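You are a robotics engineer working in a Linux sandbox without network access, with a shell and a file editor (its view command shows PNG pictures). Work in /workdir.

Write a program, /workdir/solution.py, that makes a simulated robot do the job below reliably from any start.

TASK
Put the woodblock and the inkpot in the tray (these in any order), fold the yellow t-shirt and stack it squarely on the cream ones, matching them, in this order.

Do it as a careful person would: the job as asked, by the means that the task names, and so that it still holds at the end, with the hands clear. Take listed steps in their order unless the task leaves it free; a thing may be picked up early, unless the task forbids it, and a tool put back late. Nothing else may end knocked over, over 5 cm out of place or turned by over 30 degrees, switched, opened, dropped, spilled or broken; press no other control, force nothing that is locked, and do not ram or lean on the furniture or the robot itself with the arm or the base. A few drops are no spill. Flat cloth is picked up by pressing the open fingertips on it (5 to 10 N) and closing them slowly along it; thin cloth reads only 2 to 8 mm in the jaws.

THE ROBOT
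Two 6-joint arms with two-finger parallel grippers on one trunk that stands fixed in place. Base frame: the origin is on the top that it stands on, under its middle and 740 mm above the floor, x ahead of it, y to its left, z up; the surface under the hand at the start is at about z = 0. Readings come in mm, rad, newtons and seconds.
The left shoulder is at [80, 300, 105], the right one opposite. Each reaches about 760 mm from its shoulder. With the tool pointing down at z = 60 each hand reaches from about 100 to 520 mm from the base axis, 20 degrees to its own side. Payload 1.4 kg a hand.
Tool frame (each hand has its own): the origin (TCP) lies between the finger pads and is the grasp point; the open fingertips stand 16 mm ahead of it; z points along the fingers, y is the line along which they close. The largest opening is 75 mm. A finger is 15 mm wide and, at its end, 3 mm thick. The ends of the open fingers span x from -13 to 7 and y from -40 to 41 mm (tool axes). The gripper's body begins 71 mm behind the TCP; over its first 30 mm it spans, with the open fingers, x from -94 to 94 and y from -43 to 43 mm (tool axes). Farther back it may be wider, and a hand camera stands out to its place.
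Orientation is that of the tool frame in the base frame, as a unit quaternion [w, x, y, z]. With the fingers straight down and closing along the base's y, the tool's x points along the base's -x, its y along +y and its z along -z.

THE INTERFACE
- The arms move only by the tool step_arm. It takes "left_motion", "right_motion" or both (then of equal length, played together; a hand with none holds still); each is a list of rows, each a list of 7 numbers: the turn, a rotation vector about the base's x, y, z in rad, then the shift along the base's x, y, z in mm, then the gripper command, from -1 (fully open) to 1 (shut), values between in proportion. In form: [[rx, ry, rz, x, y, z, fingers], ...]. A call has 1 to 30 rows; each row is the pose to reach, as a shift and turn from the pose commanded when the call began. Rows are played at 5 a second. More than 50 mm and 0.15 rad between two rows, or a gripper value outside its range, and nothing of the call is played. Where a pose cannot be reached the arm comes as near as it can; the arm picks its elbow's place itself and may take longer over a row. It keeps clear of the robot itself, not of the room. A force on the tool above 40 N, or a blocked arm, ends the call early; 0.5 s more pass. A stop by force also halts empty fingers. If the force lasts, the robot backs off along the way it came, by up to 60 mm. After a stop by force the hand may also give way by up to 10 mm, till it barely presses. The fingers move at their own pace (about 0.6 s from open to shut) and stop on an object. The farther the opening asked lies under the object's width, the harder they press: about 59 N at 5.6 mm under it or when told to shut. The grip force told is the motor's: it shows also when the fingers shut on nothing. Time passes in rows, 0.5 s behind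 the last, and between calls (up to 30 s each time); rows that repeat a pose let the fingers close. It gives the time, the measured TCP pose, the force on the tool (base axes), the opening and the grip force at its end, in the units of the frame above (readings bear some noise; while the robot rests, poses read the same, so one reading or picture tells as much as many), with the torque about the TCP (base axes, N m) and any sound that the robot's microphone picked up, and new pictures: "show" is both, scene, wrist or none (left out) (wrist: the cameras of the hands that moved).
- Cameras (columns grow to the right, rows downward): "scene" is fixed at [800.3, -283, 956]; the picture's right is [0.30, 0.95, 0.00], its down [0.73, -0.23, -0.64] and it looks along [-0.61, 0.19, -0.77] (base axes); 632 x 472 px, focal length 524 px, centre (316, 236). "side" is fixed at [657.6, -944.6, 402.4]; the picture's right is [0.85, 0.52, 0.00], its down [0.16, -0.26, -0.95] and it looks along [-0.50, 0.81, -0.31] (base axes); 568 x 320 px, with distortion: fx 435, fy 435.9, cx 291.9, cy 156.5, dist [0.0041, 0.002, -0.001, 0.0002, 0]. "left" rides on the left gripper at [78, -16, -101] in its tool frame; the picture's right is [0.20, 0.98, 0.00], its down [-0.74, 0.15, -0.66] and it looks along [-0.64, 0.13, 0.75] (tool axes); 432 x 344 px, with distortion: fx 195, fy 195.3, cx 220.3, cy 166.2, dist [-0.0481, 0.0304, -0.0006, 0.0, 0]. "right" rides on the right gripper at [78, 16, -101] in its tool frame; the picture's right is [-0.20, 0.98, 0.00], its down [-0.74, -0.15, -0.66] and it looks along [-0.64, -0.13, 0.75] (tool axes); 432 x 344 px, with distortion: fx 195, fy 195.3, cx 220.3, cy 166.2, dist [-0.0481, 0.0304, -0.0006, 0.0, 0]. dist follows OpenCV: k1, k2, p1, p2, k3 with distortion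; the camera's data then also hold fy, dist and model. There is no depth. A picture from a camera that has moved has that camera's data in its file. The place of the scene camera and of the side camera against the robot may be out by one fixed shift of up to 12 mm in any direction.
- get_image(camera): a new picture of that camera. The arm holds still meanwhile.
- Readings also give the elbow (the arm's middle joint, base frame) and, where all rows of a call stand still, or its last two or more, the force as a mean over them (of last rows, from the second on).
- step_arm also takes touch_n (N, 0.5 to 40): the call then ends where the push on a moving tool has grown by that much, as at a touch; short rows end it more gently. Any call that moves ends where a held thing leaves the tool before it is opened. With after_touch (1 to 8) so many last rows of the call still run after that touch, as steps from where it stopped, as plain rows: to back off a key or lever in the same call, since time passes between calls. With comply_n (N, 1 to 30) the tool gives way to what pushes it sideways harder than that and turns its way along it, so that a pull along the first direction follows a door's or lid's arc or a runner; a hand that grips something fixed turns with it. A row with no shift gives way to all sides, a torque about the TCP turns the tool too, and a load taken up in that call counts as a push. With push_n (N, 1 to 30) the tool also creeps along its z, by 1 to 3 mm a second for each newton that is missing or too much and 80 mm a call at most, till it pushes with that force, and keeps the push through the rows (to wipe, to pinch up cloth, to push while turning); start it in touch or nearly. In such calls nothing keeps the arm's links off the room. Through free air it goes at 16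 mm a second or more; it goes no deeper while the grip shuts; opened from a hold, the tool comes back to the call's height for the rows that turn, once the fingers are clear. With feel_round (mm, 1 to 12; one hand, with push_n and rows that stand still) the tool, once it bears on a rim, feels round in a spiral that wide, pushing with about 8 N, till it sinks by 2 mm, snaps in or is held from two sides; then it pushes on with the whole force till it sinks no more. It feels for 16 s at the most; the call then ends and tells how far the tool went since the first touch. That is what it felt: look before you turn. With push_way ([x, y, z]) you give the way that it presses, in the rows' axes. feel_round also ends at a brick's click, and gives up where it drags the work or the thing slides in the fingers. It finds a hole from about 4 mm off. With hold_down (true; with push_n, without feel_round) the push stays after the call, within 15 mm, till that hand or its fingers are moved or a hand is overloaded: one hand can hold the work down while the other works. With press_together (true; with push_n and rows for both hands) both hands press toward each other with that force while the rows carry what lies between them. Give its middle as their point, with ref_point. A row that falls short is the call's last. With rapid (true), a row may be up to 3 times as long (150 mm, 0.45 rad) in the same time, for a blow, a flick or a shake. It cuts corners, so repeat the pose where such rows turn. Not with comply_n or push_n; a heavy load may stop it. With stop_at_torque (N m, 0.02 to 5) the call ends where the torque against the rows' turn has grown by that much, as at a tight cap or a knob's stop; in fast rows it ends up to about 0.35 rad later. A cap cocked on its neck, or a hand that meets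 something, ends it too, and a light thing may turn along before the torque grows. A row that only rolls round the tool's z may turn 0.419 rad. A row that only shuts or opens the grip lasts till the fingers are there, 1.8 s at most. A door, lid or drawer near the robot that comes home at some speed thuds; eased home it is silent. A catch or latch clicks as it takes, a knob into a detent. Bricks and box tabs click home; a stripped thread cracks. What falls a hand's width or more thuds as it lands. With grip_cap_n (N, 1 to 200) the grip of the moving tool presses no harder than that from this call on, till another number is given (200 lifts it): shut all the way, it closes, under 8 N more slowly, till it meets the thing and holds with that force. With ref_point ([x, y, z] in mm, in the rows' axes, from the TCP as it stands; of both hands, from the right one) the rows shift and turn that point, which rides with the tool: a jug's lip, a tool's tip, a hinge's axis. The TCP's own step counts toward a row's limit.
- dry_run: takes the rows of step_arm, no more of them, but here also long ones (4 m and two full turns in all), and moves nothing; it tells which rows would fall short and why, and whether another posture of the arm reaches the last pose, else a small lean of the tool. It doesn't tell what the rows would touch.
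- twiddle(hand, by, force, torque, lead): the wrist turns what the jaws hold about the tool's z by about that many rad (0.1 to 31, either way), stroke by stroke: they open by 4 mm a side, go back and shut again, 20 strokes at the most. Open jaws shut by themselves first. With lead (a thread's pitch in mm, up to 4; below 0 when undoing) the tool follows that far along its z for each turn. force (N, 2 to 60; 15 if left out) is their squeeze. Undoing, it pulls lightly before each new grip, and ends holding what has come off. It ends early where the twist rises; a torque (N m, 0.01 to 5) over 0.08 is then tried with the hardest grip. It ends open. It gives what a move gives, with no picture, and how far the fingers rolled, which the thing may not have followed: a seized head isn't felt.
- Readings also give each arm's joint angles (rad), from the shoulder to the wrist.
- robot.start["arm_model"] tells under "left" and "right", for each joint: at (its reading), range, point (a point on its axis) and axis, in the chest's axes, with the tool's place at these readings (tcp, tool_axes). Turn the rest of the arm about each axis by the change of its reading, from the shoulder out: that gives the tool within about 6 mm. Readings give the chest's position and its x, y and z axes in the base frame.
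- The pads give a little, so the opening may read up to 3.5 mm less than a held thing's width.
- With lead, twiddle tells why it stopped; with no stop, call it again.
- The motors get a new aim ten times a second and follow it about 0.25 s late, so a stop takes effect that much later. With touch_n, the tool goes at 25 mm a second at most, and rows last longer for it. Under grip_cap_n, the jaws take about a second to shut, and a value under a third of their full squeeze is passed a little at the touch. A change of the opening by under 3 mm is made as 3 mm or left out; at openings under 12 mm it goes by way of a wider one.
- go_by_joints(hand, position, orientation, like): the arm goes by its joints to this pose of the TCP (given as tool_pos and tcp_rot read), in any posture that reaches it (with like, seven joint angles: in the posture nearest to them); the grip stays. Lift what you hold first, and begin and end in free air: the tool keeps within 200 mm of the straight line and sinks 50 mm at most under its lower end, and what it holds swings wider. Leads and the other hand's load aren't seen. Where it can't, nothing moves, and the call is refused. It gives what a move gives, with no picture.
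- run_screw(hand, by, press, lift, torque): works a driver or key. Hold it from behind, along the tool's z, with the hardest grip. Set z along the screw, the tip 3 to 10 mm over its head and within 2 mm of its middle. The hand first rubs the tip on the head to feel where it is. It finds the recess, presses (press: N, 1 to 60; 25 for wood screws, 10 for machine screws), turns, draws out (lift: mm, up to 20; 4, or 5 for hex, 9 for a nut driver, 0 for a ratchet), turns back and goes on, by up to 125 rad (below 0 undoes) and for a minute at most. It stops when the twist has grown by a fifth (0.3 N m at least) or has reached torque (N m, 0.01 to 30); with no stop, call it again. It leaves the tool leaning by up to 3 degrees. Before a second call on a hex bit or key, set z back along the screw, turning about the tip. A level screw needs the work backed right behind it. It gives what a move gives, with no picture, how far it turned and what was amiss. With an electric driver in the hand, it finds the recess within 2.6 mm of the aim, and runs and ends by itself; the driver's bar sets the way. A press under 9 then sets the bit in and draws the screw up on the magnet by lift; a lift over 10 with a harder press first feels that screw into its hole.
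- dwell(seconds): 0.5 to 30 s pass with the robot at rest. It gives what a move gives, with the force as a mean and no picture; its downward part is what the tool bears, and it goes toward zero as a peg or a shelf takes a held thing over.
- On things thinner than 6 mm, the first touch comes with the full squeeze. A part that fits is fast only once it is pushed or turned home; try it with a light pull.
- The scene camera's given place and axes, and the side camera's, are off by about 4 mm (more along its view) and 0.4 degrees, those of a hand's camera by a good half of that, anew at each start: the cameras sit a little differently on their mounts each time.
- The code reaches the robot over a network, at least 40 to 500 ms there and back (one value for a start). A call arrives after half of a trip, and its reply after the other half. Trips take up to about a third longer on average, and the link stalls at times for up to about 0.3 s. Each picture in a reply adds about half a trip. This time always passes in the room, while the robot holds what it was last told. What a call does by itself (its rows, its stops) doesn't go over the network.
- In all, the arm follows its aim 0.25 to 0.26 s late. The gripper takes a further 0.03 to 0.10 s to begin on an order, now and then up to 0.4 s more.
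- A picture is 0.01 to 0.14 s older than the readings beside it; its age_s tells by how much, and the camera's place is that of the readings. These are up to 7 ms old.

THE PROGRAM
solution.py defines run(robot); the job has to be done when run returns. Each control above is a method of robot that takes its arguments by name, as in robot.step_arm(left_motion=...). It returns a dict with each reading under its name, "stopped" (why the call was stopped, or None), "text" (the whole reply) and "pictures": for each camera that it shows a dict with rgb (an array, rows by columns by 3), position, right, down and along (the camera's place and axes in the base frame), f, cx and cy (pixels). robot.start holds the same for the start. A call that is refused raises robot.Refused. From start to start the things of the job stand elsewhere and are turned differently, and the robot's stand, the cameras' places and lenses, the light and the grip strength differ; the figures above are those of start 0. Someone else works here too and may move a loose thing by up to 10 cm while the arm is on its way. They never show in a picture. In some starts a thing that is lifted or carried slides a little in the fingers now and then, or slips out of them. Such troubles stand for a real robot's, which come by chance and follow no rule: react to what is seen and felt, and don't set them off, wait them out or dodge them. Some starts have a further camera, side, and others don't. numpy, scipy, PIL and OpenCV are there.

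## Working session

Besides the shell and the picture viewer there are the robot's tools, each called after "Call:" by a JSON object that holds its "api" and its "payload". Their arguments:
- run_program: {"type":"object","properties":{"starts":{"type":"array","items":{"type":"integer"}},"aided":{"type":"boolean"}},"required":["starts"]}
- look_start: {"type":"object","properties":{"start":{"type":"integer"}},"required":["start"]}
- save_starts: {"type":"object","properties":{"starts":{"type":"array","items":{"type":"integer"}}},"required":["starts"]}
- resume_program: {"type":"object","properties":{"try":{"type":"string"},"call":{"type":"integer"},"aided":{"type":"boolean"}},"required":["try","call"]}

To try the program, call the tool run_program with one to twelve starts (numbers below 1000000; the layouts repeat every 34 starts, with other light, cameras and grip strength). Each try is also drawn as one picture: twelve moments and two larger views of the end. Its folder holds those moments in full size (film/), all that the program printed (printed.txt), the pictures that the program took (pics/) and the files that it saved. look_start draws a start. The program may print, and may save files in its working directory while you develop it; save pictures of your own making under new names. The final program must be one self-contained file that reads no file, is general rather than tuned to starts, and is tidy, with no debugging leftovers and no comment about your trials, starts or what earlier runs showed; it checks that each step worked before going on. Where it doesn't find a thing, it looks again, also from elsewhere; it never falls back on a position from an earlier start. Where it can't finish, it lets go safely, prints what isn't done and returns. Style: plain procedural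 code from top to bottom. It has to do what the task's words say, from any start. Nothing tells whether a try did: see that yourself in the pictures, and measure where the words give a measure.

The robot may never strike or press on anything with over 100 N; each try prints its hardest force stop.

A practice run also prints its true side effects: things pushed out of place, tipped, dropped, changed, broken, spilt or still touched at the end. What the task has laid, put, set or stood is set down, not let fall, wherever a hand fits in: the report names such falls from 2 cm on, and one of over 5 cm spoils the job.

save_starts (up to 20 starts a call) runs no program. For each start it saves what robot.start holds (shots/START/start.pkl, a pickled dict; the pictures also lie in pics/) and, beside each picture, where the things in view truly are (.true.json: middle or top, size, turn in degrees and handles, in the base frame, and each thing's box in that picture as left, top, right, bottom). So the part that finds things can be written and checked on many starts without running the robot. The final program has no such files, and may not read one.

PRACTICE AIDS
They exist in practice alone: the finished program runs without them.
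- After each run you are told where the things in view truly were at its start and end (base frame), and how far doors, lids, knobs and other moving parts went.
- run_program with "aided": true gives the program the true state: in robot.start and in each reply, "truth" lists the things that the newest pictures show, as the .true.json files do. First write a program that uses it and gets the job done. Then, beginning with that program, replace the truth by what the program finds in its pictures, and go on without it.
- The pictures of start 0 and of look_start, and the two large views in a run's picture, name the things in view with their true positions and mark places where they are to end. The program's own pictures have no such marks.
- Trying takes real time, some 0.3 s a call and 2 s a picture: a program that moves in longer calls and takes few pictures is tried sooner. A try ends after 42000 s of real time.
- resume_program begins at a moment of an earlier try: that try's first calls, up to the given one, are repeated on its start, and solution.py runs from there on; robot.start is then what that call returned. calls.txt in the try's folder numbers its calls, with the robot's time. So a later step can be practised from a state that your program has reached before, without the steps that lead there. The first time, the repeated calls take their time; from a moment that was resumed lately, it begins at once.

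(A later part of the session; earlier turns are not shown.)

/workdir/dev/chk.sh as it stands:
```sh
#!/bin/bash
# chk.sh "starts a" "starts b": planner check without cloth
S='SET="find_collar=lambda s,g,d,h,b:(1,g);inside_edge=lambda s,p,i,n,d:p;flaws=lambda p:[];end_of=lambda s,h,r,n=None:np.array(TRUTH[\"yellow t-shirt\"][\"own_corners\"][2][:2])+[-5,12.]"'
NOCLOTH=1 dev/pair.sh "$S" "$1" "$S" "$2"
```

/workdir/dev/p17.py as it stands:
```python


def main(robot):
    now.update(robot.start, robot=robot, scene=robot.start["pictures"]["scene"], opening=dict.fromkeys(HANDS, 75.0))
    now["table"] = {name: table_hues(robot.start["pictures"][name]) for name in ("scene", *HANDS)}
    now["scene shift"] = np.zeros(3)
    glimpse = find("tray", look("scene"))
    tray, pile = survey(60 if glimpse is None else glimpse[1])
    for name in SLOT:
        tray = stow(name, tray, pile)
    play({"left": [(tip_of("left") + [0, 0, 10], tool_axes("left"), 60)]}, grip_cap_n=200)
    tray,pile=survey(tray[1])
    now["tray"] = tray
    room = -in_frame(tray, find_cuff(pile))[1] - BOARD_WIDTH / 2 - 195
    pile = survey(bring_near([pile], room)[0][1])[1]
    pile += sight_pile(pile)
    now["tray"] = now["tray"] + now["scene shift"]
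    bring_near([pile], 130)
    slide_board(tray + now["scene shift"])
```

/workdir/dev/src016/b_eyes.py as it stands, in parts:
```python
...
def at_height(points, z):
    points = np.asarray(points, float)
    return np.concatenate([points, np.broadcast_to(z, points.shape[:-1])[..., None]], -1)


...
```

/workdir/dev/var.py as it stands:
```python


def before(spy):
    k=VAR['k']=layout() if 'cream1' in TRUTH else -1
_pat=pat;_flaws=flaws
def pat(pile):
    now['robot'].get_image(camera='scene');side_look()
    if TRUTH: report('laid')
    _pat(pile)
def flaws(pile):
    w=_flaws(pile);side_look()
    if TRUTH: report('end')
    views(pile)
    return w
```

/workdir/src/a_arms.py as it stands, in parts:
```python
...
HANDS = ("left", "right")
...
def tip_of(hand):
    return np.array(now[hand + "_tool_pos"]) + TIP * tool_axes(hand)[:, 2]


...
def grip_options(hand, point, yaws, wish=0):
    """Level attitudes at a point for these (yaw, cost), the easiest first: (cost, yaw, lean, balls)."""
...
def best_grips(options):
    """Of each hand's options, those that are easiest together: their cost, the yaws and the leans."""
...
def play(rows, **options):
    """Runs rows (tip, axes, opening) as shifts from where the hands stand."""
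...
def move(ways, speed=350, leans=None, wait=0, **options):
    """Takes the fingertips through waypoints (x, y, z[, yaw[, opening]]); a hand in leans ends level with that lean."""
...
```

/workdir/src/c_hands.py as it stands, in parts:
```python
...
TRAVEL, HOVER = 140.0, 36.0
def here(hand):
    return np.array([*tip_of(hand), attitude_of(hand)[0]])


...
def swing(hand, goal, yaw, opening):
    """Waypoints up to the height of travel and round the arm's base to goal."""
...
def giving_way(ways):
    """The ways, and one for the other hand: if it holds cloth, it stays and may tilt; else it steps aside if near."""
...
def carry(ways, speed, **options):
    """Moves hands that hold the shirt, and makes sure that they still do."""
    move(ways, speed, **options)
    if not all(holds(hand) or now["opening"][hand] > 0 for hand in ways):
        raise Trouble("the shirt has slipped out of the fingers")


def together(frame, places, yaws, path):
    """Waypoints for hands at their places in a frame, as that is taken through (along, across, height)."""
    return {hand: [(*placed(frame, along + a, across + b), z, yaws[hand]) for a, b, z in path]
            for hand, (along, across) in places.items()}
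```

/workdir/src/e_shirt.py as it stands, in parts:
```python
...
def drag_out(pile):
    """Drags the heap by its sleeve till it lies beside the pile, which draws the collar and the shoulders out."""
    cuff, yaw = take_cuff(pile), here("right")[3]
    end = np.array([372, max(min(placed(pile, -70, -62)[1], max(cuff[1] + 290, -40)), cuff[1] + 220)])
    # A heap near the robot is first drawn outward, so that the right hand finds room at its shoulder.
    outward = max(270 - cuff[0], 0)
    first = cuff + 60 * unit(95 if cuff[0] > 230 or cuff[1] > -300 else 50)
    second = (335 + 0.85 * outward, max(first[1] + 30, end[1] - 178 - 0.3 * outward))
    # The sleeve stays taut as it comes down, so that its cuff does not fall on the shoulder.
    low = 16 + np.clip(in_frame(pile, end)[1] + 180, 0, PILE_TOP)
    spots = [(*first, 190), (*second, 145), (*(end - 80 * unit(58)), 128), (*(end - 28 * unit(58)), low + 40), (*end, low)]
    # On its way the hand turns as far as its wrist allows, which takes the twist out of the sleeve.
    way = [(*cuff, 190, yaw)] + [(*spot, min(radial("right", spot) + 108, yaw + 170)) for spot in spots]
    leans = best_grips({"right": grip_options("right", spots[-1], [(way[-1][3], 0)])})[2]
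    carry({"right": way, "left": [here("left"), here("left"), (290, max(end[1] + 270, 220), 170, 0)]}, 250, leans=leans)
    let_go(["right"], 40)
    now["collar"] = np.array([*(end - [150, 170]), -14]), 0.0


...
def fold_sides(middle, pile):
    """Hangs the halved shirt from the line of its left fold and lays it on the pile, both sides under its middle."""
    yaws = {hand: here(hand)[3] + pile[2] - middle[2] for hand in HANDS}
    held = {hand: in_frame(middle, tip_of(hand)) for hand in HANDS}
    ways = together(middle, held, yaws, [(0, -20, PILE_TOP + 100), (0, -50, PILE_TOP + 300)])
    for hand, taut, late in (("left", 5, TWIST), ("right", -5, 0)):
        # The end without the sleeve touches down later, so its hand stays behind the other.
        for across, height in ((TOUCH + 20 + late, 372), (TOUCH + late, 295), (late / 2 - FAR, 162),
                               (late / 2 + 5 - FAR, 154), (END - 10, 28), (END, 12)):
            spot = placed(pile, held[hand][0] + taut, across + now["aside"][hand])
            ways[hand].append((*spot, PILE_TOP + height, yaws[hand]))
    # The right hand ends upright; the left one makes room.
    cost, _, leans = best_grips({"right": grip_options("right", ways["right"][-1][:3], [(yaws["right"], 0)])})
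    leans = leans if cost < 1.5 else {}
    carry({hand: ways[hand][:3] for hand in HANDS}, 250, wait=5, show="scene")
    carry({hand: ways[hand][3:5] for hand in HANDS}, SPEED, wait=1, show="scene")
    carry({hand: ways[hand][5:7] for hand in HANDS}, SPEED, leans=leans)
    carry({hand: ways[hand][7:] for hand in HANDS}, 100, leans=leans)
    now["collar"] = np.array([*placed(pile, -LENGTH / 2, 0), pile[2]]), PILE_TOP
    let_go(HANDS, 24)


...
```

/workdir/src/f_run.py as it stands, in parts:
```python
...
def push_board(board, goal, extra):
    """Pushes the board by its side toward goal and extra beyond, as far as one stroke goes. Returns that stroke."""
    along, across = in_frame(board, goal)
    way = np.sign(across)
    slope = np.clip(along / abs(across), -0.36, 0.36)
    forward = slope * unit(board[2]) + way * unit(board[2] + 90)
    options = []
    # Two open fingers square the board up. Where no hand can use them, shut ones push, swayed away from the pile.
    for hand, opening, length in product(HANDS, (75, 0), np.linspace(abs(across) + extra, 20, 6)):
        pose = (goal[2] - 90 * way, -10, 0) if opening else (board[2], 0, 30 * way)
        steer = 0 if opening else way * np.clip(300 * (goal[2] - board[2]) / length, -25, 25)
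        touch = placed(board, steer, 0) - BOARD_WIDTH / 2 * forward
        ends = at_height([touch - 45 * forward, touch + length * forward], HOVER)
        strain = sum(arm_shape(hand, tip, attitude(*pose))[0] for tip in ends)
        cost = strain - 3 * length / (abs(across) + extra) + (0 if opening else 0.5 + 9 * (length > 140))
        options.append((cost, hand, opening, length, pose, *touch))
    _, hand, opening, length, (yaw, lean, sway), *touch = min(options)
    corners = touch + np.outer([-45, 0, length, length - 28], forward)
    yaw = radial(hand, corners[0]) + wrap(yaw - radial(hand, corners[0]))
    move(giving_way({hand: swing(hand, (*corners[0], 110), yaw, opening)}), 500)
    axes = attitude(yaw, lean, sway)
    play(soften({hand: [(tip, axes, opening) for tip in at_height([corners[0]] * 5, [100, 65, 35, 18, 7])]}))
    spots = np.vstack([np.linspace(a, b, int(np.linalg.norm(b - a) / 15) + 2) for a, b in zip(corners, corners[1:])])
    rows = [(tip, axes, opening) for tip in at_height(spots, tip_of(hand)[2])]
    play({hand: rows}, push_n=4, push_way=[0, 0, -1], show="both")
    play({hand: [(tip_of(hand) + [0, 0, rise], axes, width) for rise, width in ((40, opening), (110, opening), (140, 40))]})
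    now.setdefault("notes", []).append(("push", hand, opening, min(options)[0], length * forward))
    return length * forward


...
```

```bash
cd /workdir && python3 - <<'E'
def sub(f,a,b):
    s=open(f).read();assert s.count(a)==1,(f,a,s.count(a));open(f,'w').write(s.replace(a,b))
E_='src/e_shirt.py';F='src/f_run.py';C='src/c_hands.py'
sub(C,"def together(",'''def upright(hand, waypoint):
    """The lean with which a hand can end level at a waypoint; none where that would strain the arm."""
    cost, _, leans = best_grips({hand: grip_options(hand, waypoint[:3], [(waypoint[3], 0)])})
    return leans if cost < 1.5 else {}


def together(''')
sub(E_,"""    leans = best_grips({"right": grip_options("right", spots[-1], [(way[-1][3], 0)])})[2]
    carry({"right": way, "left": [here("left"), here("left"), (290, max(end[1] + 270, 220), 170, 0)]}, 250, leans=leans)
""","""    aside = [here("left"), here("left"), (290, max(end[1] + 270, 220), 170, 0)]
    carry({"right": way, "left": aside}, 250, leans=upright("right", way[-1]))
""")
sub(E_,"""    cost, _, leans = best_grips({"right": grip_options("right", ways["right"][-1][:3], [(yaws["right"], 0)])})
    leans = leans if cost < 1.5 else {}
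""","""    leans = upright("right", ways["right"][-1])
""")
sub(F,"""    for hand, opening, length in product(HANDS, (75, 0), np.linspace(abs(across) + extra, 20, 6)):
        pose = (goal[2] - 90 * way, -10, 0) if opening else (board[2], 0, 30 * way)
""","""    for hand, (opening, lean), length in product(HANDS, ((75, -10), (75, 0), (0, 0)), np.linspace(20, whole, 8)):
        pose = (goal[2] - 90 * way, lean, 0) if opening else (board[2], lean, 30 * way)
""")
sub(F,"    way = np.sign(across)\n","    way, whole = np.sign(across), abs(across) + extra\n")
sub(F,"cost = strain - 3 * length / (abs(across) + extra) + (0 if opening else 0.5 + 9 * (length > 140))","cost = strain - 3 * length / whole + lean / 15 + (0 if opening else 9 * (length > 140) - 0.2)")
sub(F,"""    move(giving_way({hand: swing(hand, (*corners[0], 110), yaw, opening)}), 500)""","""    move(giving_way({hand: swing(hand, (*corners[0], 110), yaw, opening) + [(*corners[0], HOVER)]}), 500, {hand: lean})""")
sub(F,"at_height([corners[0]] * 5, [100, 65, 35, 18, 7])","at_height([corners[0]] * 3, [HOVER, 18, 7])")
sub(F,"""    play({hand: [(tip_of(hand) + [0, 0, rise], axes, width) for rise, width in ((40, opening), (110, opening), (140, 40))]})
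""","""    play({hand: [(tip_of(hand) + [0, 0, rise], axes, max(opening, rise / 2)) for rise in (15, 45)]})
""")
E
dev/build.sh dev/spy.py dev/piles.py dev/var.py; N="push" dev/chk.sh "1 8 10 29 5 0 6 14" "19 11 23 24 20 31 9 16" | cut -c1-420
```

```text
1174 solution.py
start 1 time 162.7 calls 72 cpu 11.4 {('take_side.hover', 'gap'): 13, ('take_side.pinch', 'gap'): 12, ('fold_sides.carry', 'gap'): 11, ('fold_sides.let_go', 'gap'): 10} 
('push', 'left', 75, -3.6654166666666663, array([ -26. , -147.6])) ('push', 'left', 75, -3.665416666666666, array([ -18.6, -105.5])) ('push', 'right', 0, -1.6194044426965815, array([ 20.8, 120.1])) ('push', 'right', 0, -3.19875, array([ 28.4, 137.6]))
   strain {('halve.carry', 'r'): 2.6}
start 8 time 163.1 calls 72 cpu 10.8 {('bring_near.clear_view', 'left', 'jump'): 0.68} 
('push', 'left', 75, -3.6654166666666663, array([-14. , -79.6])) ('push', 'left', 75, -3.6653413454305195, array([ -40.3, -228.8])) ('push', 'right', 0, -1.193594887475707, array([ 18.1, 103.2])) ('push', 'left', 75, -2.1651968350212236, array([ 38. , 209.7]))
start 10 time 170.7 calls 75 cpu 11.5 {('bring_near.clear_view', 'left', 'jump'): 0.65} 
('push', 'left', 75, -3.6654166666666663, array([ -20.7, -117.3])) ('push', 'left', 75, -3.2790139415590716, array([ -32.3, -183.4])) ('push', 'left', 0, -3.19875, array([ -3.7, -25.6])) ('push', 'right', 0, -1.1903206818933842, array([ 19.3, 109.1])) ('push', 'left', 75, -2.99875, array([ 39.7, 222. ]))
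start 29 time 163.7 calls 72 cpu 10.9 {} 
('push', 'left', 75, -2.99875, array([ -42.4, -240.6])) ('push', 'left', 75, -3.5841010350281453, array([ -22.4, -127.2])) ('push', 'right', 0, -1.1736868306477866, array([ 21.2, 119. ])) ('push', 'left', 75, -2.993473541990482, array([ 46.2, 249.9]))
Stopped: the tray is nowhere to be seen. Not done: fold and stack the shirt.
start 5 time 140.5 calls 65 cpu 10.0 {} 
('push', 'left', 75, -3.650341540143715, array([-14.2, -80.3])) ('push', 'right', 0, -3.19875, array([14. , 79.4]))
start 0 time 110.9 calls 49 cpu 7.9 {} 

start 6 time 114.1 calls 51 cpu 8.1 {('fold_sides.carry', 'gap'): 12, ('fold_sides.let_go', 'gap'): 13} 

   strain {('halve.carry', 'r'): 2.9}
start 14 time 109.1 calls 49 cpu 7.5 {('take_side.hover', 'gap'): 13, ('fold_sides.let_go', 'gap'): 6} 

start 19 time 135.9 calls 60 cpu 9.7 {} 
('push', 'left', 75, -3.6654166666666663, array([ -28. , -158.8])) ('push', 'right', 0, -2.446448388543706, array([ 21. , 121.1]))
start 11 time 143.9 calls 64 cpu 10.2 {} 
('push', 'left', 0, -3.19875, array([ -7.5, -85.5])) ('push', 'right', 0, -3.19875, array([ 8. , 85.4]))
start 23 time 139.7 calls 62 cpu 10.2 {('take_side.pinch', 'gap'): 14, ('fold_sides.carry', 'gap'): 8, ('fold_sides.let_go', 'gap'): 10} 
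('push', 'left', 75, -3.665416666666666, array([ -19.9, -112.7])) ('push', 'right', 0, -3.19875, array([ 19.4, 112.8]))
   strain {('fold_sides.carry', 'l'): 3.6, ('fold_sides.carry', 'r'): 3.1}
start 24 time 133.7 calls 60 cpu 9.8 {} 
('push', 'left', 75, -3.5009768376017503, array([-11.1, -62.8])) ('push', 'right', 0, -3.19875, array([12., 64.]))
start 20 time 123.7 calls 56 cpu 9.3 {} 

start 31 time 122.9 calls 53 cpu 8.9 {} 

start 9 time 124.1 calls 54 cpu 8.7 {} 

   strain {('drag_out.carry', 'r'): 4.8}
start 16 time 113.9 calls 51 cpu 7.6 {} 
```

```bash
cd /workdir && python3 - <<'E'
def sub(f,a,b):
    s=open(f).read();assert s.count(a)==1,(f,a,s.count(a));open(f,'w').write(s.replace(a,b))
F='src/f_run.py'
sub(F,"""    for hand, (opening, lean), length in product(HANDS, ((75, -10), (75, 0), (0, 0)), np.linspace(20, whole, 8)):
        pose = (goal[2] - 90 * way, lean, 0) if opening else (board[2], lean, 30 * way)
""","""    for hand, opening, length in product(HANDS, (75, 0), np.linspace(20, whole, 8)):
        pose = (goal[2] - 90 * way, -10 if way > 0 else -5, 0) if opening else (board[2], 0, 30 * way)
""")
sub(F,"cost = strain - 3 * length / whole + lean / 15 + (0 if opening else 9 * (length > 140) - 0.2)","cost = strain - 3 * length / whole + (0 if opening else 0.5 + 9 * (length > 140))")
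E
dev/build.sh dev/spy.py dev/piles.py dev/var.py; N="push" dev/chk.sh "8 10 29" "1 11 24" | cut -c1-520; dev/build.sh dev/spy.py dev/piles.py dev/p17.py;  N="push" dev/chk.sh "8 " "11" | cut -c1-420
```

```text
1174 solution.py
start 8 time 172.5 calls 77 cpu 11.7 {('bring_near.clear_view', 'left', 'jump'): 0.67} 
('push', 'left', 75, -2.99875, array([-14. , -79.6])) ('push', 'left', 75, -2.90251922706599, array([ -40.3, -228.8])) ('push', 'right', 0, -0.493594887475707, array([ 18.1, 103.2])) ('push', 'right', 0, -1.3353071975033364, array([ 23.2, 128.4])) ('push', 'left', 75, -2.99875, array([14.5, 79.4]))
start 10 time 178.9 calls 80 cpu 11.9 {('bring_near.clear_view', 'left', 'jump'): 0.65} 
('push', 'left', 75, -2.99875, array([ -20.7, -117.3])) ('push', 'left', 75, -2.5351836754201775, array([ -32.3, -183.4])) ('push', 'left', 0, -2.49875, array([ -3.7, -25.6])) ('push', 'right', 0, -0.4903206818933843, array([ 19.3, 109.1])) ('push', 'right', 0, -1.3056105506156854, array([ 24.3, 135.7])) ('push', 'left', 75, -2.99875, array([14.3, 85.1]))
start 29 time 172.7 calls 77 cpu 12.0 {} 
('push', 'left', 75, -2.525707942726915, array([ -42.4, -240.6])) ('push', 'left', 75, -2.6528912556252786, array([ -22.4, -127.2])) ('push', 'right', 0, -0.4736868306477865, array([ 21.2, 119. ])) ('push', 'right', 0, -0.9221130830017685, array([ 21.9, 118.6])) ('push', 'left', 75, -2.99875, array([ 23.4, 130.1]))
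start 1 time 162.7 calls 72 cpu 10.7 {('take_side.hover', 'gap'): 13, ('take_side.pinch', 'gap'): 12, ('fold_sides.carry', 'gap'): 11, ('fold_sides.let_go', 'gap'): 10} 
('push', 'left', 75, -2.99875, array([ -26. , -147.6])) ('push', 'left', 75, -2.9987499999999994, array([ -18.6, -105.5])) ('push', 'right', 0, -0.9194044426965815, array([ 20.8, 120.1])) ('push', 'right', 0, -2.49875, array([ 28.4, 137.6]))
   strain {('halve.carry', 'r'): 2.6}
start 11 time 143.9 calls 64 cpu 10.2 {} 
('push', 'left', 0, -2.49875, array([ -7.5, -85.5])) ('push', 'right', 0, -2.49875, array([ 8. , 85.4]))
start 24 time 132.1 calls 60 cpu 10.1 {} 
('push', 'left', 0, -2.49875, array([-11.1, -62.8])) ('push', 'right', 0, -2.49875, array([12., 64.]))
1179 solution.py
start 8 time 83.8 calls 40 cpu 6.0 {} 
('push', 'left', 75, -2.99875, array([-14. , -79.6])) ('push', 'left', 75, -2.99875, array([ -22.6, -128. ])) ('push', 'right', 0, -1.3355960737312753, array([ 22.4, 128.5])) ('push', 'left', 75, -2.99875, array([13.7, 81. ]))
start 11 time 68.6 calls 34 cpu 5.3 {} 
('push', 'left', 0, -2.49875, array([ -7.5, -85.5])) ('push', 'right', 0, -2.49875, array([ 8. , 85.4]))
```

Call:
{"api": "run_program", "payload": {"starts": [1,8,10,29,5,11,19,23,24,44,53,63], "aided": true}}

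```text
start 1: the program ran to its end; ended at 109 s after 51 calls; force stops 2, the hardest at 40 N; side effects: none; picture: runs/017_start1/film.png
truly, at the start (base frame, mm): woodblock middle [525.0, 487.0, 10.0], turned -99.0 degrees; tray top [247.0, 291.0, 10.0], turned 71.0 degrees; inkpot middle [369.0, 470.0, 20.0], turned -79.0 degrees; yellow t-shirt middle [354.0, -316.0, 32.0], its own corners (two of the hem, then the upper outer ends) [[433.0, -307.0, 1.0], [361.0, -319.0, 1.0], [300.0, -219.0, 1.0], [413.0, -390.0, 1.0]], the middle of its top edge [270.0, -297.0, 5.0], 20% lying open; address label middle [265.0, 915.0, 75.0], turned 90.0 degrees; purple block middle [400.0, 855.0, 12.0], turned -178.0 degrees; label feeder middle [239.0, 915.0, 38.0], turned 90.0 degrees; tray middle [247.0, 291.0, 17.0], turned 71.0 degrees; stock board middle [370.0, 249.0, 3.0], turned 71.0 degrees; folded cream t-shirt middle [431.0, 231.0, 37.0], turned 72.0 degrees; folded cream t-shirt middle [425.0, 232.0, 16.0], turned 71.0 degrees
truly, at the end (base frame, mm): woodblock middle [239.0, 327.0, 20.0], turned 157.0 degrees; tray top [236.0, 288.0, 10.0], turned 72.0 degrees; inkpot middle [219.0, 252.0, 30.0], turned -127.0 degrees; yellow t-shirt middle [354.0, -316.0, 32.0], its own corners (two of the hem, then the upper outer ends) [[433.0, -307.0, 1.0], [361.0, -319.0, 1.0], [300.0, -219.0, 1.0], [413.0, -390.0, 1.0]], the middle of its top edge [270.0, -297.0, 5.0], 20% lying open; tray middle [236.0, 288.0, 17.0], turned 72.0 degrees; stock board middle [363.0, 255.0, 3.0], turned 72.0 degrees; folded cream t-shirt middle [423.0, 235.0, 37.0], turned 72.0 degrees; folded cream t-shirt middle [417.0, 236.0, 16.0], turned 71.0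 degrees
STOP slide_board.push_board stopped in row 10 (right hand): the force on the tool passed its limit at 40 N (the readings are from after the stop); the commanded pose is now the measured one []
STOP slide_board.push_board stopped in row 11 (right hand): the force on the tool passed its limit at 40 N (the readings are from after the stop); the commanded pose is now the measured one []

start 8: the program ran to its end; ended at 126 s after 55 calls; force stops 0; side effects: none; picture: runs/017_start8/film.png
truly, at the start (base frame, mm): woodblock middle [487.0, 557.0, 10.0], turned -61.0 degrees; tray top [260.0, 307.0, 10.0], turned 90.0 degrees; inkpot middle [375.0, 519.0, 20.0], turned -121.0 degrees; yellow t-shirt middle [277.0, -207.0, 32.0], its own corners (two of the hem, then the upper outer ends) [[356.0, -217.0, 1.0], [283.0, -212.0, 1.0], [248.0, -100.0, 1.0], [316.0, -293.0, 1.0]], the middle of its top edge [200.0, -168.0, 5.0], 21% lying open; tray middle [260.0, 307.0, 17.0], turned 90.0 degrees; address label middle [265.0, 965.0, 75.0], turned 90.0 degrees; label feeder middle [239.0, 965.0, 38.0], turned 90.0 degrees; purple block middle [400.0, 905.0, 12.0], turned -178.0 degrees; stock board middle [389.0, 307.0, 3.0], turned 90.0 degrees; folded cream t-shirt middle [453.0, 308.0, 37.0], turned 90.0 degrees; folded cream t-shirt middle [446.0, 307.0, 16.0], turned 89.0 degrees
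truly, at the end (base frame, mm): woodblock middle [230.0, 304.0, 20.0], turned -84.0 degrees; tray top [240.0, 273.0, 10.0], turned 98.0 degrees; inkpot middle [248.0, 226.0, 30.0], turned -146.0 degrees; yellow t-shirt middle [277.0, -207.0, 32.0], its own corners (two of the hem, then the upper outer ends) [[356.0, -217.0, 1.0], [283.0, -212.0, 1.0], [248.0, -100.0, 1.0], [316.0, -293.0, 1.0]], the middle of its top edge [200.0, -168.0, 5.0], 21% lying open; tray middle [240.0, 273.0, 17.0], turned 98.0 degrees; stock board middle [369.0, 315.0, 3.0], turned 98.0 degrees; folded cream t-shirt middle [432.0, 314.0, 37.0], turned 98.0 degrees; folded cream t-shirt middle [423.0, 307.0, 16.0], turned 97.0 degrees

start 10: the program ran to its end; ended at 116 s after 55 calls; force stops 0; side effects: none; picture: runs/017_start10/film.png
truly, at the start (base frame, mm): woodblock middle [496.0, 589.0, 10.0], turned -72.0 degrees; tray top [230.0, 336.0, 10.0], turned 98.0 degrees; inkpot middle [377.0, 566.0, 20.0], turned -113.0 degrees; yellow t-shirt middle [346.0, -192.0, 32.0], its own corners (two of the hem, then the upper outer ends) [[423.0, -173.0, 1.0], [353.0, -194.0, 1.0], [279.0, -103.0, 1.0], [413.0, -258.0, 1.0]], the middle of its top edge [259.0, -185.0, 5.0], 20% lying open; tray middle [230.0, 336.0, 17.0], turned 98.0 degrees; label feeder middle [239.0, 965.0, 38.0], turned 90.0 degrees; address label middle [265.0, 965.0, 75.0], turned 90.0 degrees; stock board middle [358.0, 354.0, 3.0], turned 98.0 degrees; purple block middle [400.0, 905.0, 12.0], turned -178.0 degrees; folded cream t-shirt middle [421.0, 364.0, 37.0], turned 98.0 degrees; folded cream t-shirt middle [412.0, 356.0, 16.0], turned 97.0 degrees; polishing bar middle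 [196.0, 675.0, -305.0], turned 84.0 degrees; slip strop middle [186.0, 585.0, -304.0], turned 94.0 degrees; slip stone middle [206.0, 735.0, -304.0], turned 95.0 degrees
truly, at the end (base frame, mm): woodblock middle [195.0, 348.0, 20.0], turned -86.0 degrees; tray top [205.0, 315.0, 10.0], turned 103.0 degrees; inkpot middle [205.0, 272.0, 30.0], turned -139.0 degrees; yellow t-shirt middle [346.0, -192.0, 32.0], its own corners (two of the hem, then the upper outer ends) [[423.0, -173.0, 1.0], [353.0, -194.0, 1.0], [279.0, -103.0, 1.0], [413.0, -258.0, 1.0]], the middle of its top edge [259.0, -185.0, 5.0], 20% lying open; tray middle [205.0, 315.0, 17.0], turned 103.0 degrees; stock board middle [330.0, 360.0, 3.0], turned 103.0 degrees; folded cream t-shirt middle [392.0, 369.0, 37.0], turned 103.0 degrees; folded cream t-shirt middle [384.0, 361.0, 16.0], turned 102.0 degrees

start 29: the program ran to its end; ended at 131 s after 51 calls; force stops 1, the hardest at 68 N; side effects: shirt board was pushed out of place; picture: runs/017_start29/film.png
truly, at the start (base frame, mm): woodblock middle [465.0, 569.0, 10.0], turned -88.0 degrees; tray top [270.0, 366.0, 10.0], turned 92.0 degrees; inkpot middle [375.0, 552.0, 20.0], turned -92.0 degrees; yellow t-shirt middle [346.0, -286.0, 32.0], its own corners (two of the hem, then the upper outer ends) [[422.0, -264.0, 1.0], [353.0, -288.0, 1.0], [277.0, -200.0, 1.0], [416.0, -349.0, 1.0]], the middle of its top edge [260.0, -282.0, 5.0], 21% lying open; tray middle [270.0, 366.0, 17.0], turned 92.0 degrees; stock board middle [400.0, 371.0, 3.0], turned 92.0 degrees; address label middle [265.0, 965.0, 75.0], turned 90.0 degrees; label feeder middle [239.0, 965.0, 38.0], turned 90.0 degrees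; purple block middle [400.0, 905.0, 12.0], turned -178.0 degrees; folded cream t-shirt middle [463.0, 376.0, 37.0], turned 93.0 degrees; folded cream t-shirt middle [453.0, 372.0, 16.0], turned 92.0 degrees
truly, at the end (base frame, mm): woodblock middle [197.0, 346.0, 20.0], turned -157.0 degrees; tray top [220.0, 313.0, 10.0], turned 113.0 degrees; inkpot middle [230.0, 277.0, 30.0], turned -113.0 degrees; yellow t-shirt middle [346.0, -286.0, 32.0], its own corners (two of the hem, then the upper outer ends) [[422.0, -264.0, 1.0], [353.0, -288.0, 1.0], [277.0, -200.0, 1.0], [416.0, -349.0, 1.0]], the middle of its top edge [260.0, -282.0, 5.0], 21% lying open; tray middle [220.0, 313.0, 17.0], turned 113.0 degrees; stock board middle [341.0, 361.0, 3.0], turned 113.0 degrees; folded cream t-shirt middle [443.0, 299.0, 37.0], turned 89.0 degrees; folded cream t-shirt middle [425.0, 343.0, 16.0], turned 110.0 degrees
STOP bring_near.push_board None ['left hand out of reach, approached as far as the arm can: row 1 (row 1: joint 4 at its end (1 is at the shoulder); short']
STOP slide_board.push_board stopped in row 5 (right hand): the force on the tool passed its limit at 68 N (the readings are from after the stop); the commanded pose is now the measured one []

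start 5: the program ran to its end; ended at 66 s after 30 calls; force stops 0; side effects: none; picture: runs/017_start5/film.png
truly, at the start (base frame, mm): woodblock middle [424.0, 295.0, 10.0], turned -64.0 degrees; tray top [221.0, 92.0, 10.0], turned 91.0 degrees; inkpot middle [319.0, 304.0, 20.0], turned -113.0 degrees; yellow t-shirt middle [316.0, -449.0, 32.0], its own corners (two of the hem, then the upper outer ends) [[393.0, -428.0, 1.0], [323.0, -451.0, 1.0], [247.0, -362.0, 1.0], [385.0, -513.0, 1.0]], the middle of its top edge [230.0, -444.0, 5.0], 21% lying open; folded cream t-shirt middle [415.0, 97.0, 37.0], turned 91.0 degrees; folded cream t-shirt middle [406.0, 95.0, 16.0], turned 90.0 degrees; stock board middle [351.0, 94.0, 3.0], turned 91.0 degrees; tray middle [221.0, 92.0, 17.0], turned 91.0 degrees; purple block middle [350.0, 655.0, 12.0], turned -178.0 degrees
truly, at the end (base frame, mm): woodblock middle [217.0, 109.0, 20.0], turned 7.0 degrees; tray top [214.0, 70.0, 10.0], turned 94.0 degrees; inkpot middle [219.0, 28.0, 30.0], turned -111.0 degrees; yellow t-shirt middle [316.0, -449.0, 32.0], its own corners (two of the hem, then the upper outer ends) [[393.0, -428.0, 1.0], [323.0, -451.0, 1.0], [247.0, -362.0, 1.0], [385.0, -513.0, 1.0]], the middle of its top edge [230.0, -444.0, 5.0], 21% lying open; tray middle [214.0, 70.0, 17.0], turned 94.0 degrees; stock board middle [344.0, 84.0, 3.0], turned 94.0 degrees; folded cream t-shirt middle [407.0, 88.0, 37.0], turned 95.0 degrees; folded cream t-shirt middle [397.0, 83.0, 16.0], turned 93.0 degrees; purple block middle [350.0, 655.0, 12.0], turned -178.0 degrees; address label middle [215.0, 715.0, 75.0], turned 90.0 degrees; label feeder middle [189.0, 715.0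, 38.0], turned 90.0 degrees

start 11: the program ran to its end; ended at 105 s after 52 calls; force stops 0; side effects: none; picture: runs/017_start11/film.png
truly, at the start (base frame, mm): woodblock middle [469.0, 356.0, 10.0], turned -86.0 degrees; tray top [221.0, 102.0, 10.0], turned 103.0 degrees; inkpot middle [405.0, 384.0, 20.0], turned -80.0 degrees; yellow t-shirt middle [277.0, -409.0, 32.0], its own corners (two of the hem, then the upper outer ends) [[356.0, -404.0, 1.0], [284.0, -413.0, 1.0], [227.0, -311.0, 1.0], [332.0, -486.0, 1.0]], the middle of its top edge [193.0, -387.0, 5.0], 21% lying open; folded cream t-shirt middle [409.0, 147.0, 37.0], turned 103.0 degrees; folded cream t-shirt middle [401.0, 139.0, 16.0], turned 102.0 degrees; stock board middle [348.0, 131.0, 3.0], turned 103.0 degrees; tray middle [221.0, 102.0, 17.0], turned 103.0 degrees; purple block middle [400.0, 705.0, 12.0], turned -178.0 degrees
truly, at the end (base frame, mm): woodblock middle [197.0, 123.0, 20.0], turned -168.0 degrees; tray top [200.0, 91.0, 10.0], turned 99.0 degrees; inkpot middle [210.0, 45.0, 30.0], turned -83.0 degrees; yellow t-shirt middle [277.0, -409.0, 32.0], its own corners (two of the hem, then the upper outer ends) [[356.0, -404.0, 1.0], [284.0, -413.0, 1.0], [227.0, -311.0, 1.0], [332.0, -486.0, 1.0]], the middle of its top edge [193.0, -387.0, 5.0], 21% lying open; tray middle [200.0, 91.0, 17.0], turned 99.0 degrees; address label middle [265.0, 765.0, 75.0], turned 90.0 degrees; label feeder middle [239.0, 765.0, 38.0], turned 90.0 degrees; stock board middle [324.0, 119.0, 3.0], turned 99.0 degrees; folded cream t-shirt middle [390.0, 126.0, 37.0], turned 99.0 degrees; purple block middle [400.0, 705.0, 12.0], turned -178.0 degrees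; folded cream t-shirt middle [381.0, 118.0, 16.0], turned 98.0 degrees

start 19: the program ran to its end; ended at 88 s after 35 calls; force stops 0; side effects: none; picture: runs/017_start19/film.png
truly, at the start (base frame, mm): woodblock middle [524.0, 440.0, 10.0], turned -121.0 degrees; tray top [218.0, 206.0, 10.0], turned 85.0 degrees; inkpot middle [429.0, 446.0, 20.0], turned -101.0 degrees; yellow t-shirt middle [312.0, -372.0, 32.0], its own corners (two of the hem, then the upper outer ends) [[391.0, -367.0, 1.0], [319.0, -376.0, 1.0], [262.0, -274.0, 1.0], [368.0, -449.0, 1.0]], the middle of its top edge [228.0, -351.0, 5.0], 21% lying open; purple block middle [400.0, 805.0, 12.0], turned -178.0 degrees; address label middle [265.0, 865.0, 75.0], turned 90.0 degrees; label feeder middle [239.0, 865.0, 38.0], turned 90.0 degrees; tray middle [218.0, 206.0, 17.0], turned 85.0 degrees; stock board middle [347.0, 194.0, 3.0], turned 85.0 degrees; folded cream t-shirt middle [410.0, 190.0, 37.0], turned 85.0 degrees; folded cream t-shirt middle [403.0, 194.0, 16.0], turned 84.0 degrees
truly, at the end (base frame, mm): woodblock middle [192.0, 248.0, 20.0], turned -175.0 degrees; tray top [196.0, 209.0, 10.0], turned 81.0 degrees; inkpot middle [198.0, 165.0, 30.0], turned -130.0 degrees; yellow t-shirt middle [312.0, -372.0, 32.0], its own corners (two of the hem, then the upper outer ends) [[391.0, -367.0, 1.0], [319.0, -376.0, 1.0], [262.0, -274.0, 1.0], [368.0, -449.0, 1.0]], the middle of its top edge [228.0, -351.0, 5.0], 21% lying open; tray middle [196.0, 209.0, 17.0], turned 81.0 degrees; stock board middle [325.0, 197.0, 3.0], turned 82.0 degrees; folded cream t-shirt middle [388.0, 184.0, 37.0], turned 81.0 degrees; folded cream t-shirt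 middle [381.0, 191.0, 16.0], turned 80.0 degrees

start 23: the program ran to its end; ended at 91 s after 41 calls; force stops 0; side effects: none; picture: runs/017_start23/film.png
truly, at the start (base frame, mm): woodblock middle [460.0, 314.0, 10.0], turned -82.0 degrees; tray top [241.0, 138.0, 10.0], turned 81.0 degrees; inkpot middle [365.0, 348.0, 20.0], turned -72.0 degrees; yellow t-shirt middle [273.0, -422.0, 32.0], its own corners (two of the hem, then the upper outer ends) [[352.0, -419.0, 1.0], [279.0, -426.0, 1.0], [225.0, -323.0, 1.0], [326.0, -500.0, 1.0]], the middle of its top edge [190.0, -398.0, 5.0], 20% lying open; folded cream t-shirt middle [433.0, 110.0, 37.0], turned 82.0 degrees; stock board middle [370.0, 117.0, 3.0], turned 81.0 degrees; folded cream t-shirt middle [426.0, 116.0, 16.0], turned 80.0 degrees; tray middle [241.0, 138.0, 17.0], turned 81.0 degrees; purple block middle [400.0, 705.0, 12.0], turned -178.0 degrees
truly, at the end (base frame, mm): woodblock middle [228.0, 155.0, 20.0], turned -2.0 degrees; tray top [224.0, 114.0, 10.0], turned 87.0 degrees; inkpot middle [226.0, 71.0, 30.0], turned -90.0 degrees; yellow t-shirt middle [273.0, -422.0, 32.0], its own corners (two of the hem, then the upper outer ends) [[352.0, -419.0, 1.0], [279.0, -426.0, 1.0], [225.0, -323.0, 1.0], [326.0, -500.0, 1.0]], the middle of its top edge [190.0, -398.0, 5.0], 20% lying open; tray middle [224.0, 114.0, 17.0], turned 87.0 degrees; stock board middle [355.0, 115.0, 3.0], turned 87.0 degrees; folded cream t-shirt middle [419.0, 111.0, 37.0], turned 88.0 degrees; folded cream t-shirt middle [411.0, 112.0, 16.0], turned 86.0 degrees; purple block middle [400.0, 705.0, 12.0], turned -178.0 degrees; address label middle [265.0, 765.0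, 75.0], turned 90.0 degrees; label feeder middle [239.0, 765.0, 38.0], turned 90.0 degrees
truly, parts that move: door lever turns from 0 (shut) to 40 (open) degrees: -0 at the start, -0 to -0 on the way, -0 at the end

start 24: the program ran to its end; ended at 63 s after 30 calls; force stops 0; side effects: none; picture: runs/017_start24/film.png
truly, at the start (base frame, mm): woodblock middle [450.0, 298.0, 10.0], turned -78.0 degrees; tray top [212.0, 78.0, 10.0], turned 96.0 degrees; inkpot middle [345.0, 315.0, 20.0], turned -99.0 degrees; yellow t-shirt middle [197.0, -521.0, 32.0], its own corners (two of the hem, then the upper outer ends) [[275.0, -529.0, 1.0], [203.0, -526.0, 1.0], [164.0, -415.0, 1.0], [238.0, -606.0, 1.0]], the middle of its top edge [118.0, -485.0, 5.0], 20% lying open; folded cream t-shirt middle [404.0, 100.0, 37.0], turned 97.0 degrees; folded cream t-shirt middle [395.0, 94.0, 16.0], turned 95.0 degrees; stock board middle [341.0, 92.0, 3.0], turned 96.0 degrees; tray middle [212.0, 78.0, 17.0], turned 96.0 degrees; purple block middle [350.0, 655.0, 12.0], turned -178.0 degrees
truly, at the end (base frame, mm): woodblock middle [198.0, 104.0, 20.0], turned 4.0 degrees; tray top [202.0, 69.0, 10.0], turned 93.0 degrees; inkpot middle [208.0, 27.0, 30.0], turned -97.0 degrees; yellow t-shirt middle [197.0, -521.0, 32.0], its own corners (two of the hem, then the upper outer ends) [[275.0, -529.0, 1.0], [203.0, -526.0, 1.0], [164.0, -415.0, 1.0], [238.0, -606.0, 1.0]], the middle of its top edge [118.0, -485.0, 5.0], 20% lying open; folded cream t-shirt middle [395.0, 81.0, 37.0], turned 94.0 degrees; stock board middle [331.0, 75.0, 3.0], turned 93.0 degrees; tray middle [202.0, 69.0, 17.0], turned 93.0 degrees; folded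 cream t-shirt middle [385.0, 76.0, 16.0], turned 92.0 degrees; purple block middle [350.0, 655.0, 12.0], turned -178.0 degrees; address label middle [215.0, 715.0, 75.0], turned 90.0 degrees; label feeder middle [189.0, 715.0, 38.0], turned 90.0 degrees

start 44: the program ran to its end; ended at 119 s after 57 calls; force stops 0; side effects: none; picture: runs/017_start44/film.png
truly, at the start (base frame, mm): woodblock middle [496.0, 589.0, 10.0], turned -72.0 degrees; tray top [230.0, 336.0, 10.0], turned 98.0 degrees; inkpot middle [377.0, 566.0, 20.0], turned -113.0 degrees; yellow t-shirt middle [346.0, -192.0, 32.0], its own corners (two of the hem, then the upper outer ends) [[423.0, -173.0, 1.0], [353.0, -194.0, 1.0], [279.0, -103.0, 1.0], [413.0, -258.0, 1.0]], the middle of its top edge [259.0, -185.0, 5.0], 20% lying open; tray middle [230.0, 336.0, 17.0], turned 98.0 degrees; label feeder middle [239.0, 965.0, 38.0], turned 90.0 degrees; address label middle [265.0, 965.0, 75.0], turned 90.0 degrees; stock board middle [358.0, 354.0, 3.0], turned 98.0 degrees; purple block middle [400.0, 905.0, 12.0], turned -178.0 degrees; folded cream t-shirt middle [421.0, 364.0, 37.0], turned 98.0 degrees; folded cream t-shirt middle [412.0, 356.0, 16.0], turned 97.0 degrees
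truly, at the end (base frame, mm): woodblock middle [192.0, 337.0, 20.0], turned -167.0 degrees; tray top [212.0, 306.0, 10.0], turned 105.0 degrees; inkpot middle [217.0, 262.0, 30.0], turned -143.0 degrees; yellow t-shirt middle [346.0, -192.0, 32.0], its own corners (two of the hem, then the upper outer ends) [[423.0, -173.0, 1.0], [353.0, -194.0, 1.0], [279.0, -103.0, 1.0], [413.0, -258.0, 1.0]], the middle of its top edge [259.0, -185.0, 5.0], 20% lying open; tray middle [212.0, 306.0, 17.0], turned 105.0 degrees; stock board middle [336.0, 351.0, 3.0], turned 105.0 degrees; folded cream t-shirt middle [398.0, 362.0, 37.0], turned 105.0 degrees; folded cream t-shirt middle [390.0, 355.0, 16.0], turned 104.0 degrees
STOP stow.set_down stopped in row 8 (left hand): the held thing left the tool; the commanded pose is now the measured one []

start 53: the program ran to its end; ended at 88 s after 35 calls; force stops 0; side effects: none; picture: runs/017_start53/film.png
truly, at the start (base frame, mm): woodblock middle [524.0, 440.0, 10.0], turned -121.0 degrees; tray top [218.0, 206.0, 10.0], turned 85.0 degrees; inkpot middle [429.0, 446.0, 20.0], turned -101.0 degrees; yellow t-shirt middle [312.0, -372.0, 32.0], its own corners (two of the hem, then the upper outer ends) [[391.0, -367.0, 1.0], [319.0, -376.0, 1.0], [262.0, -274.0, 1.0], [368.0, -449.0, 1.0]], the middle of its top edge [228.0, -351.0, 5.0], 21% lying open; purple block middle [400.0, 805.0, 12.0], turned -178.0 degrees; address label middle [265.0, 865.0, 75.0], turned 90.0 degrees; label feeder middle [239.0, 865.0, 38.0], turned 90.0 degrees; tray middle [218.0, 206.0, 17.0], turned 85.0 degrees; stock board middle [347.0, 194.0, 3.0], turned 85.0 degrees; folded cream t-shirt middle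 [410.0, 190.0, 37.0], turned 85.0 degrees; folded cream t-shirt middle [403.0, 194.0, 16.0], turned 84.0 degrees
truly, at the end (base frame, mm): woodblock middle [216.0, 235.0, 20.0], turned -176.0 degrees; inkpot middle [218.0, 154.0, 30.0], turned -130.0 degrees; yellow t-shirt middle [312.0, -372.0, 32.0], its own corners (two of the hem, then the upper outer ends) [[391.0, -367.0, 1.0], [319.0, -376.0, 1.0], [262.0, -274.0, 1.0], [368.0, -449.0, 1.0]], the middle of its top edge [228.0, -351.0, 5.0], 21% lying open; tray middle [214.0, 202.0, 17.0], turned 82.0 degrees; stock board middle [345.0, 201.0, 3.0], turned 82.0 degrees; folded cream t-shirt middle [407.0, 186.0, 37.0], turned 82.0 degrees; folded cream t-shirt middle [401.0, 193.0, 16.0], turned 81.0 degrees

start 63: the program ran to its end; ended at 123 s after 59 calls; force stops 0; side effects: shirt board was pushed out of place; picture: runs/017_start63/film.png
truly, at the start (base frame, mm): woodblock middle [465.0, 569.0, 10.0], turned -88.0 degrees; tray top [270.0, 366.0, 10.0], turned 92.0 degrees; inkpot middle [375.0, 552.0, 20.0], turned -92.0 degrees; yellow t-shirt middle [346.0, -286.0, 32.0], its own corners (two of the hem, then the upper outer ends) [[422.0, -264.0, 1.0], [353.0, -288.0, 1.0], [277.0, -200.0, 1.0], [416.0, -349.0, 1.0]], the middle of its top edge [260.0, -282.0, 5.0], 21% lying open; tray middle [270.0, 366.0, 17.0], turned 92.0 degrees; stock board middle [400.0, 371.0, 3.0], turned 92.0 degrees; address label middle [265.0, 965.0, 75.0], turned 90.0 degrees; label feeder middle [239.0, 965.0, 38.0], turned 90.0 degrees; purple block middle [400.0, 905.0, 12.0], turned -178.0 degrees; folded cream t-shirt middle [463.0, 376.0, 37.0], turned 93.0 degrees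; folded cream t-shirt middle [453.0, 372.0, 16.0], turned 92.0 degrees
truly, at the end (base frame, mm): woodblock middle [209.0, 326.0, 20.0], turned -162.0 degrees; tray top [225.0, 295.0, 10.0], turned 107.0 degrees; inkpot middle [238.0, 253.0, 30.0], turned -114.0 degrees; yellow t-shirt middle [346.0, -286.0, 32.0], its own corners (two of the hem, then the upper outer ends) [[422.0, -264.0, 1.0], [353.0, -288.0, 1.0], [277.0, -200.0, 1.0], [416.0, -349.0, 1.0]], the middle of its top edge [260.0, -282.0, 5.0], 21% lying open; tray middle [225.0, 295.0, 17.0], turned 107.0 degrees; stock board middle [347.0, 356.0, 3.0], turned 107.0 degrees; folded cream t-shirt middle [409.0, 365.0, 37.0], turned 107.0 degrees; folded cream t-shirt middle [401.0, 360.0, 16.0], turned 106.0 degrees
```

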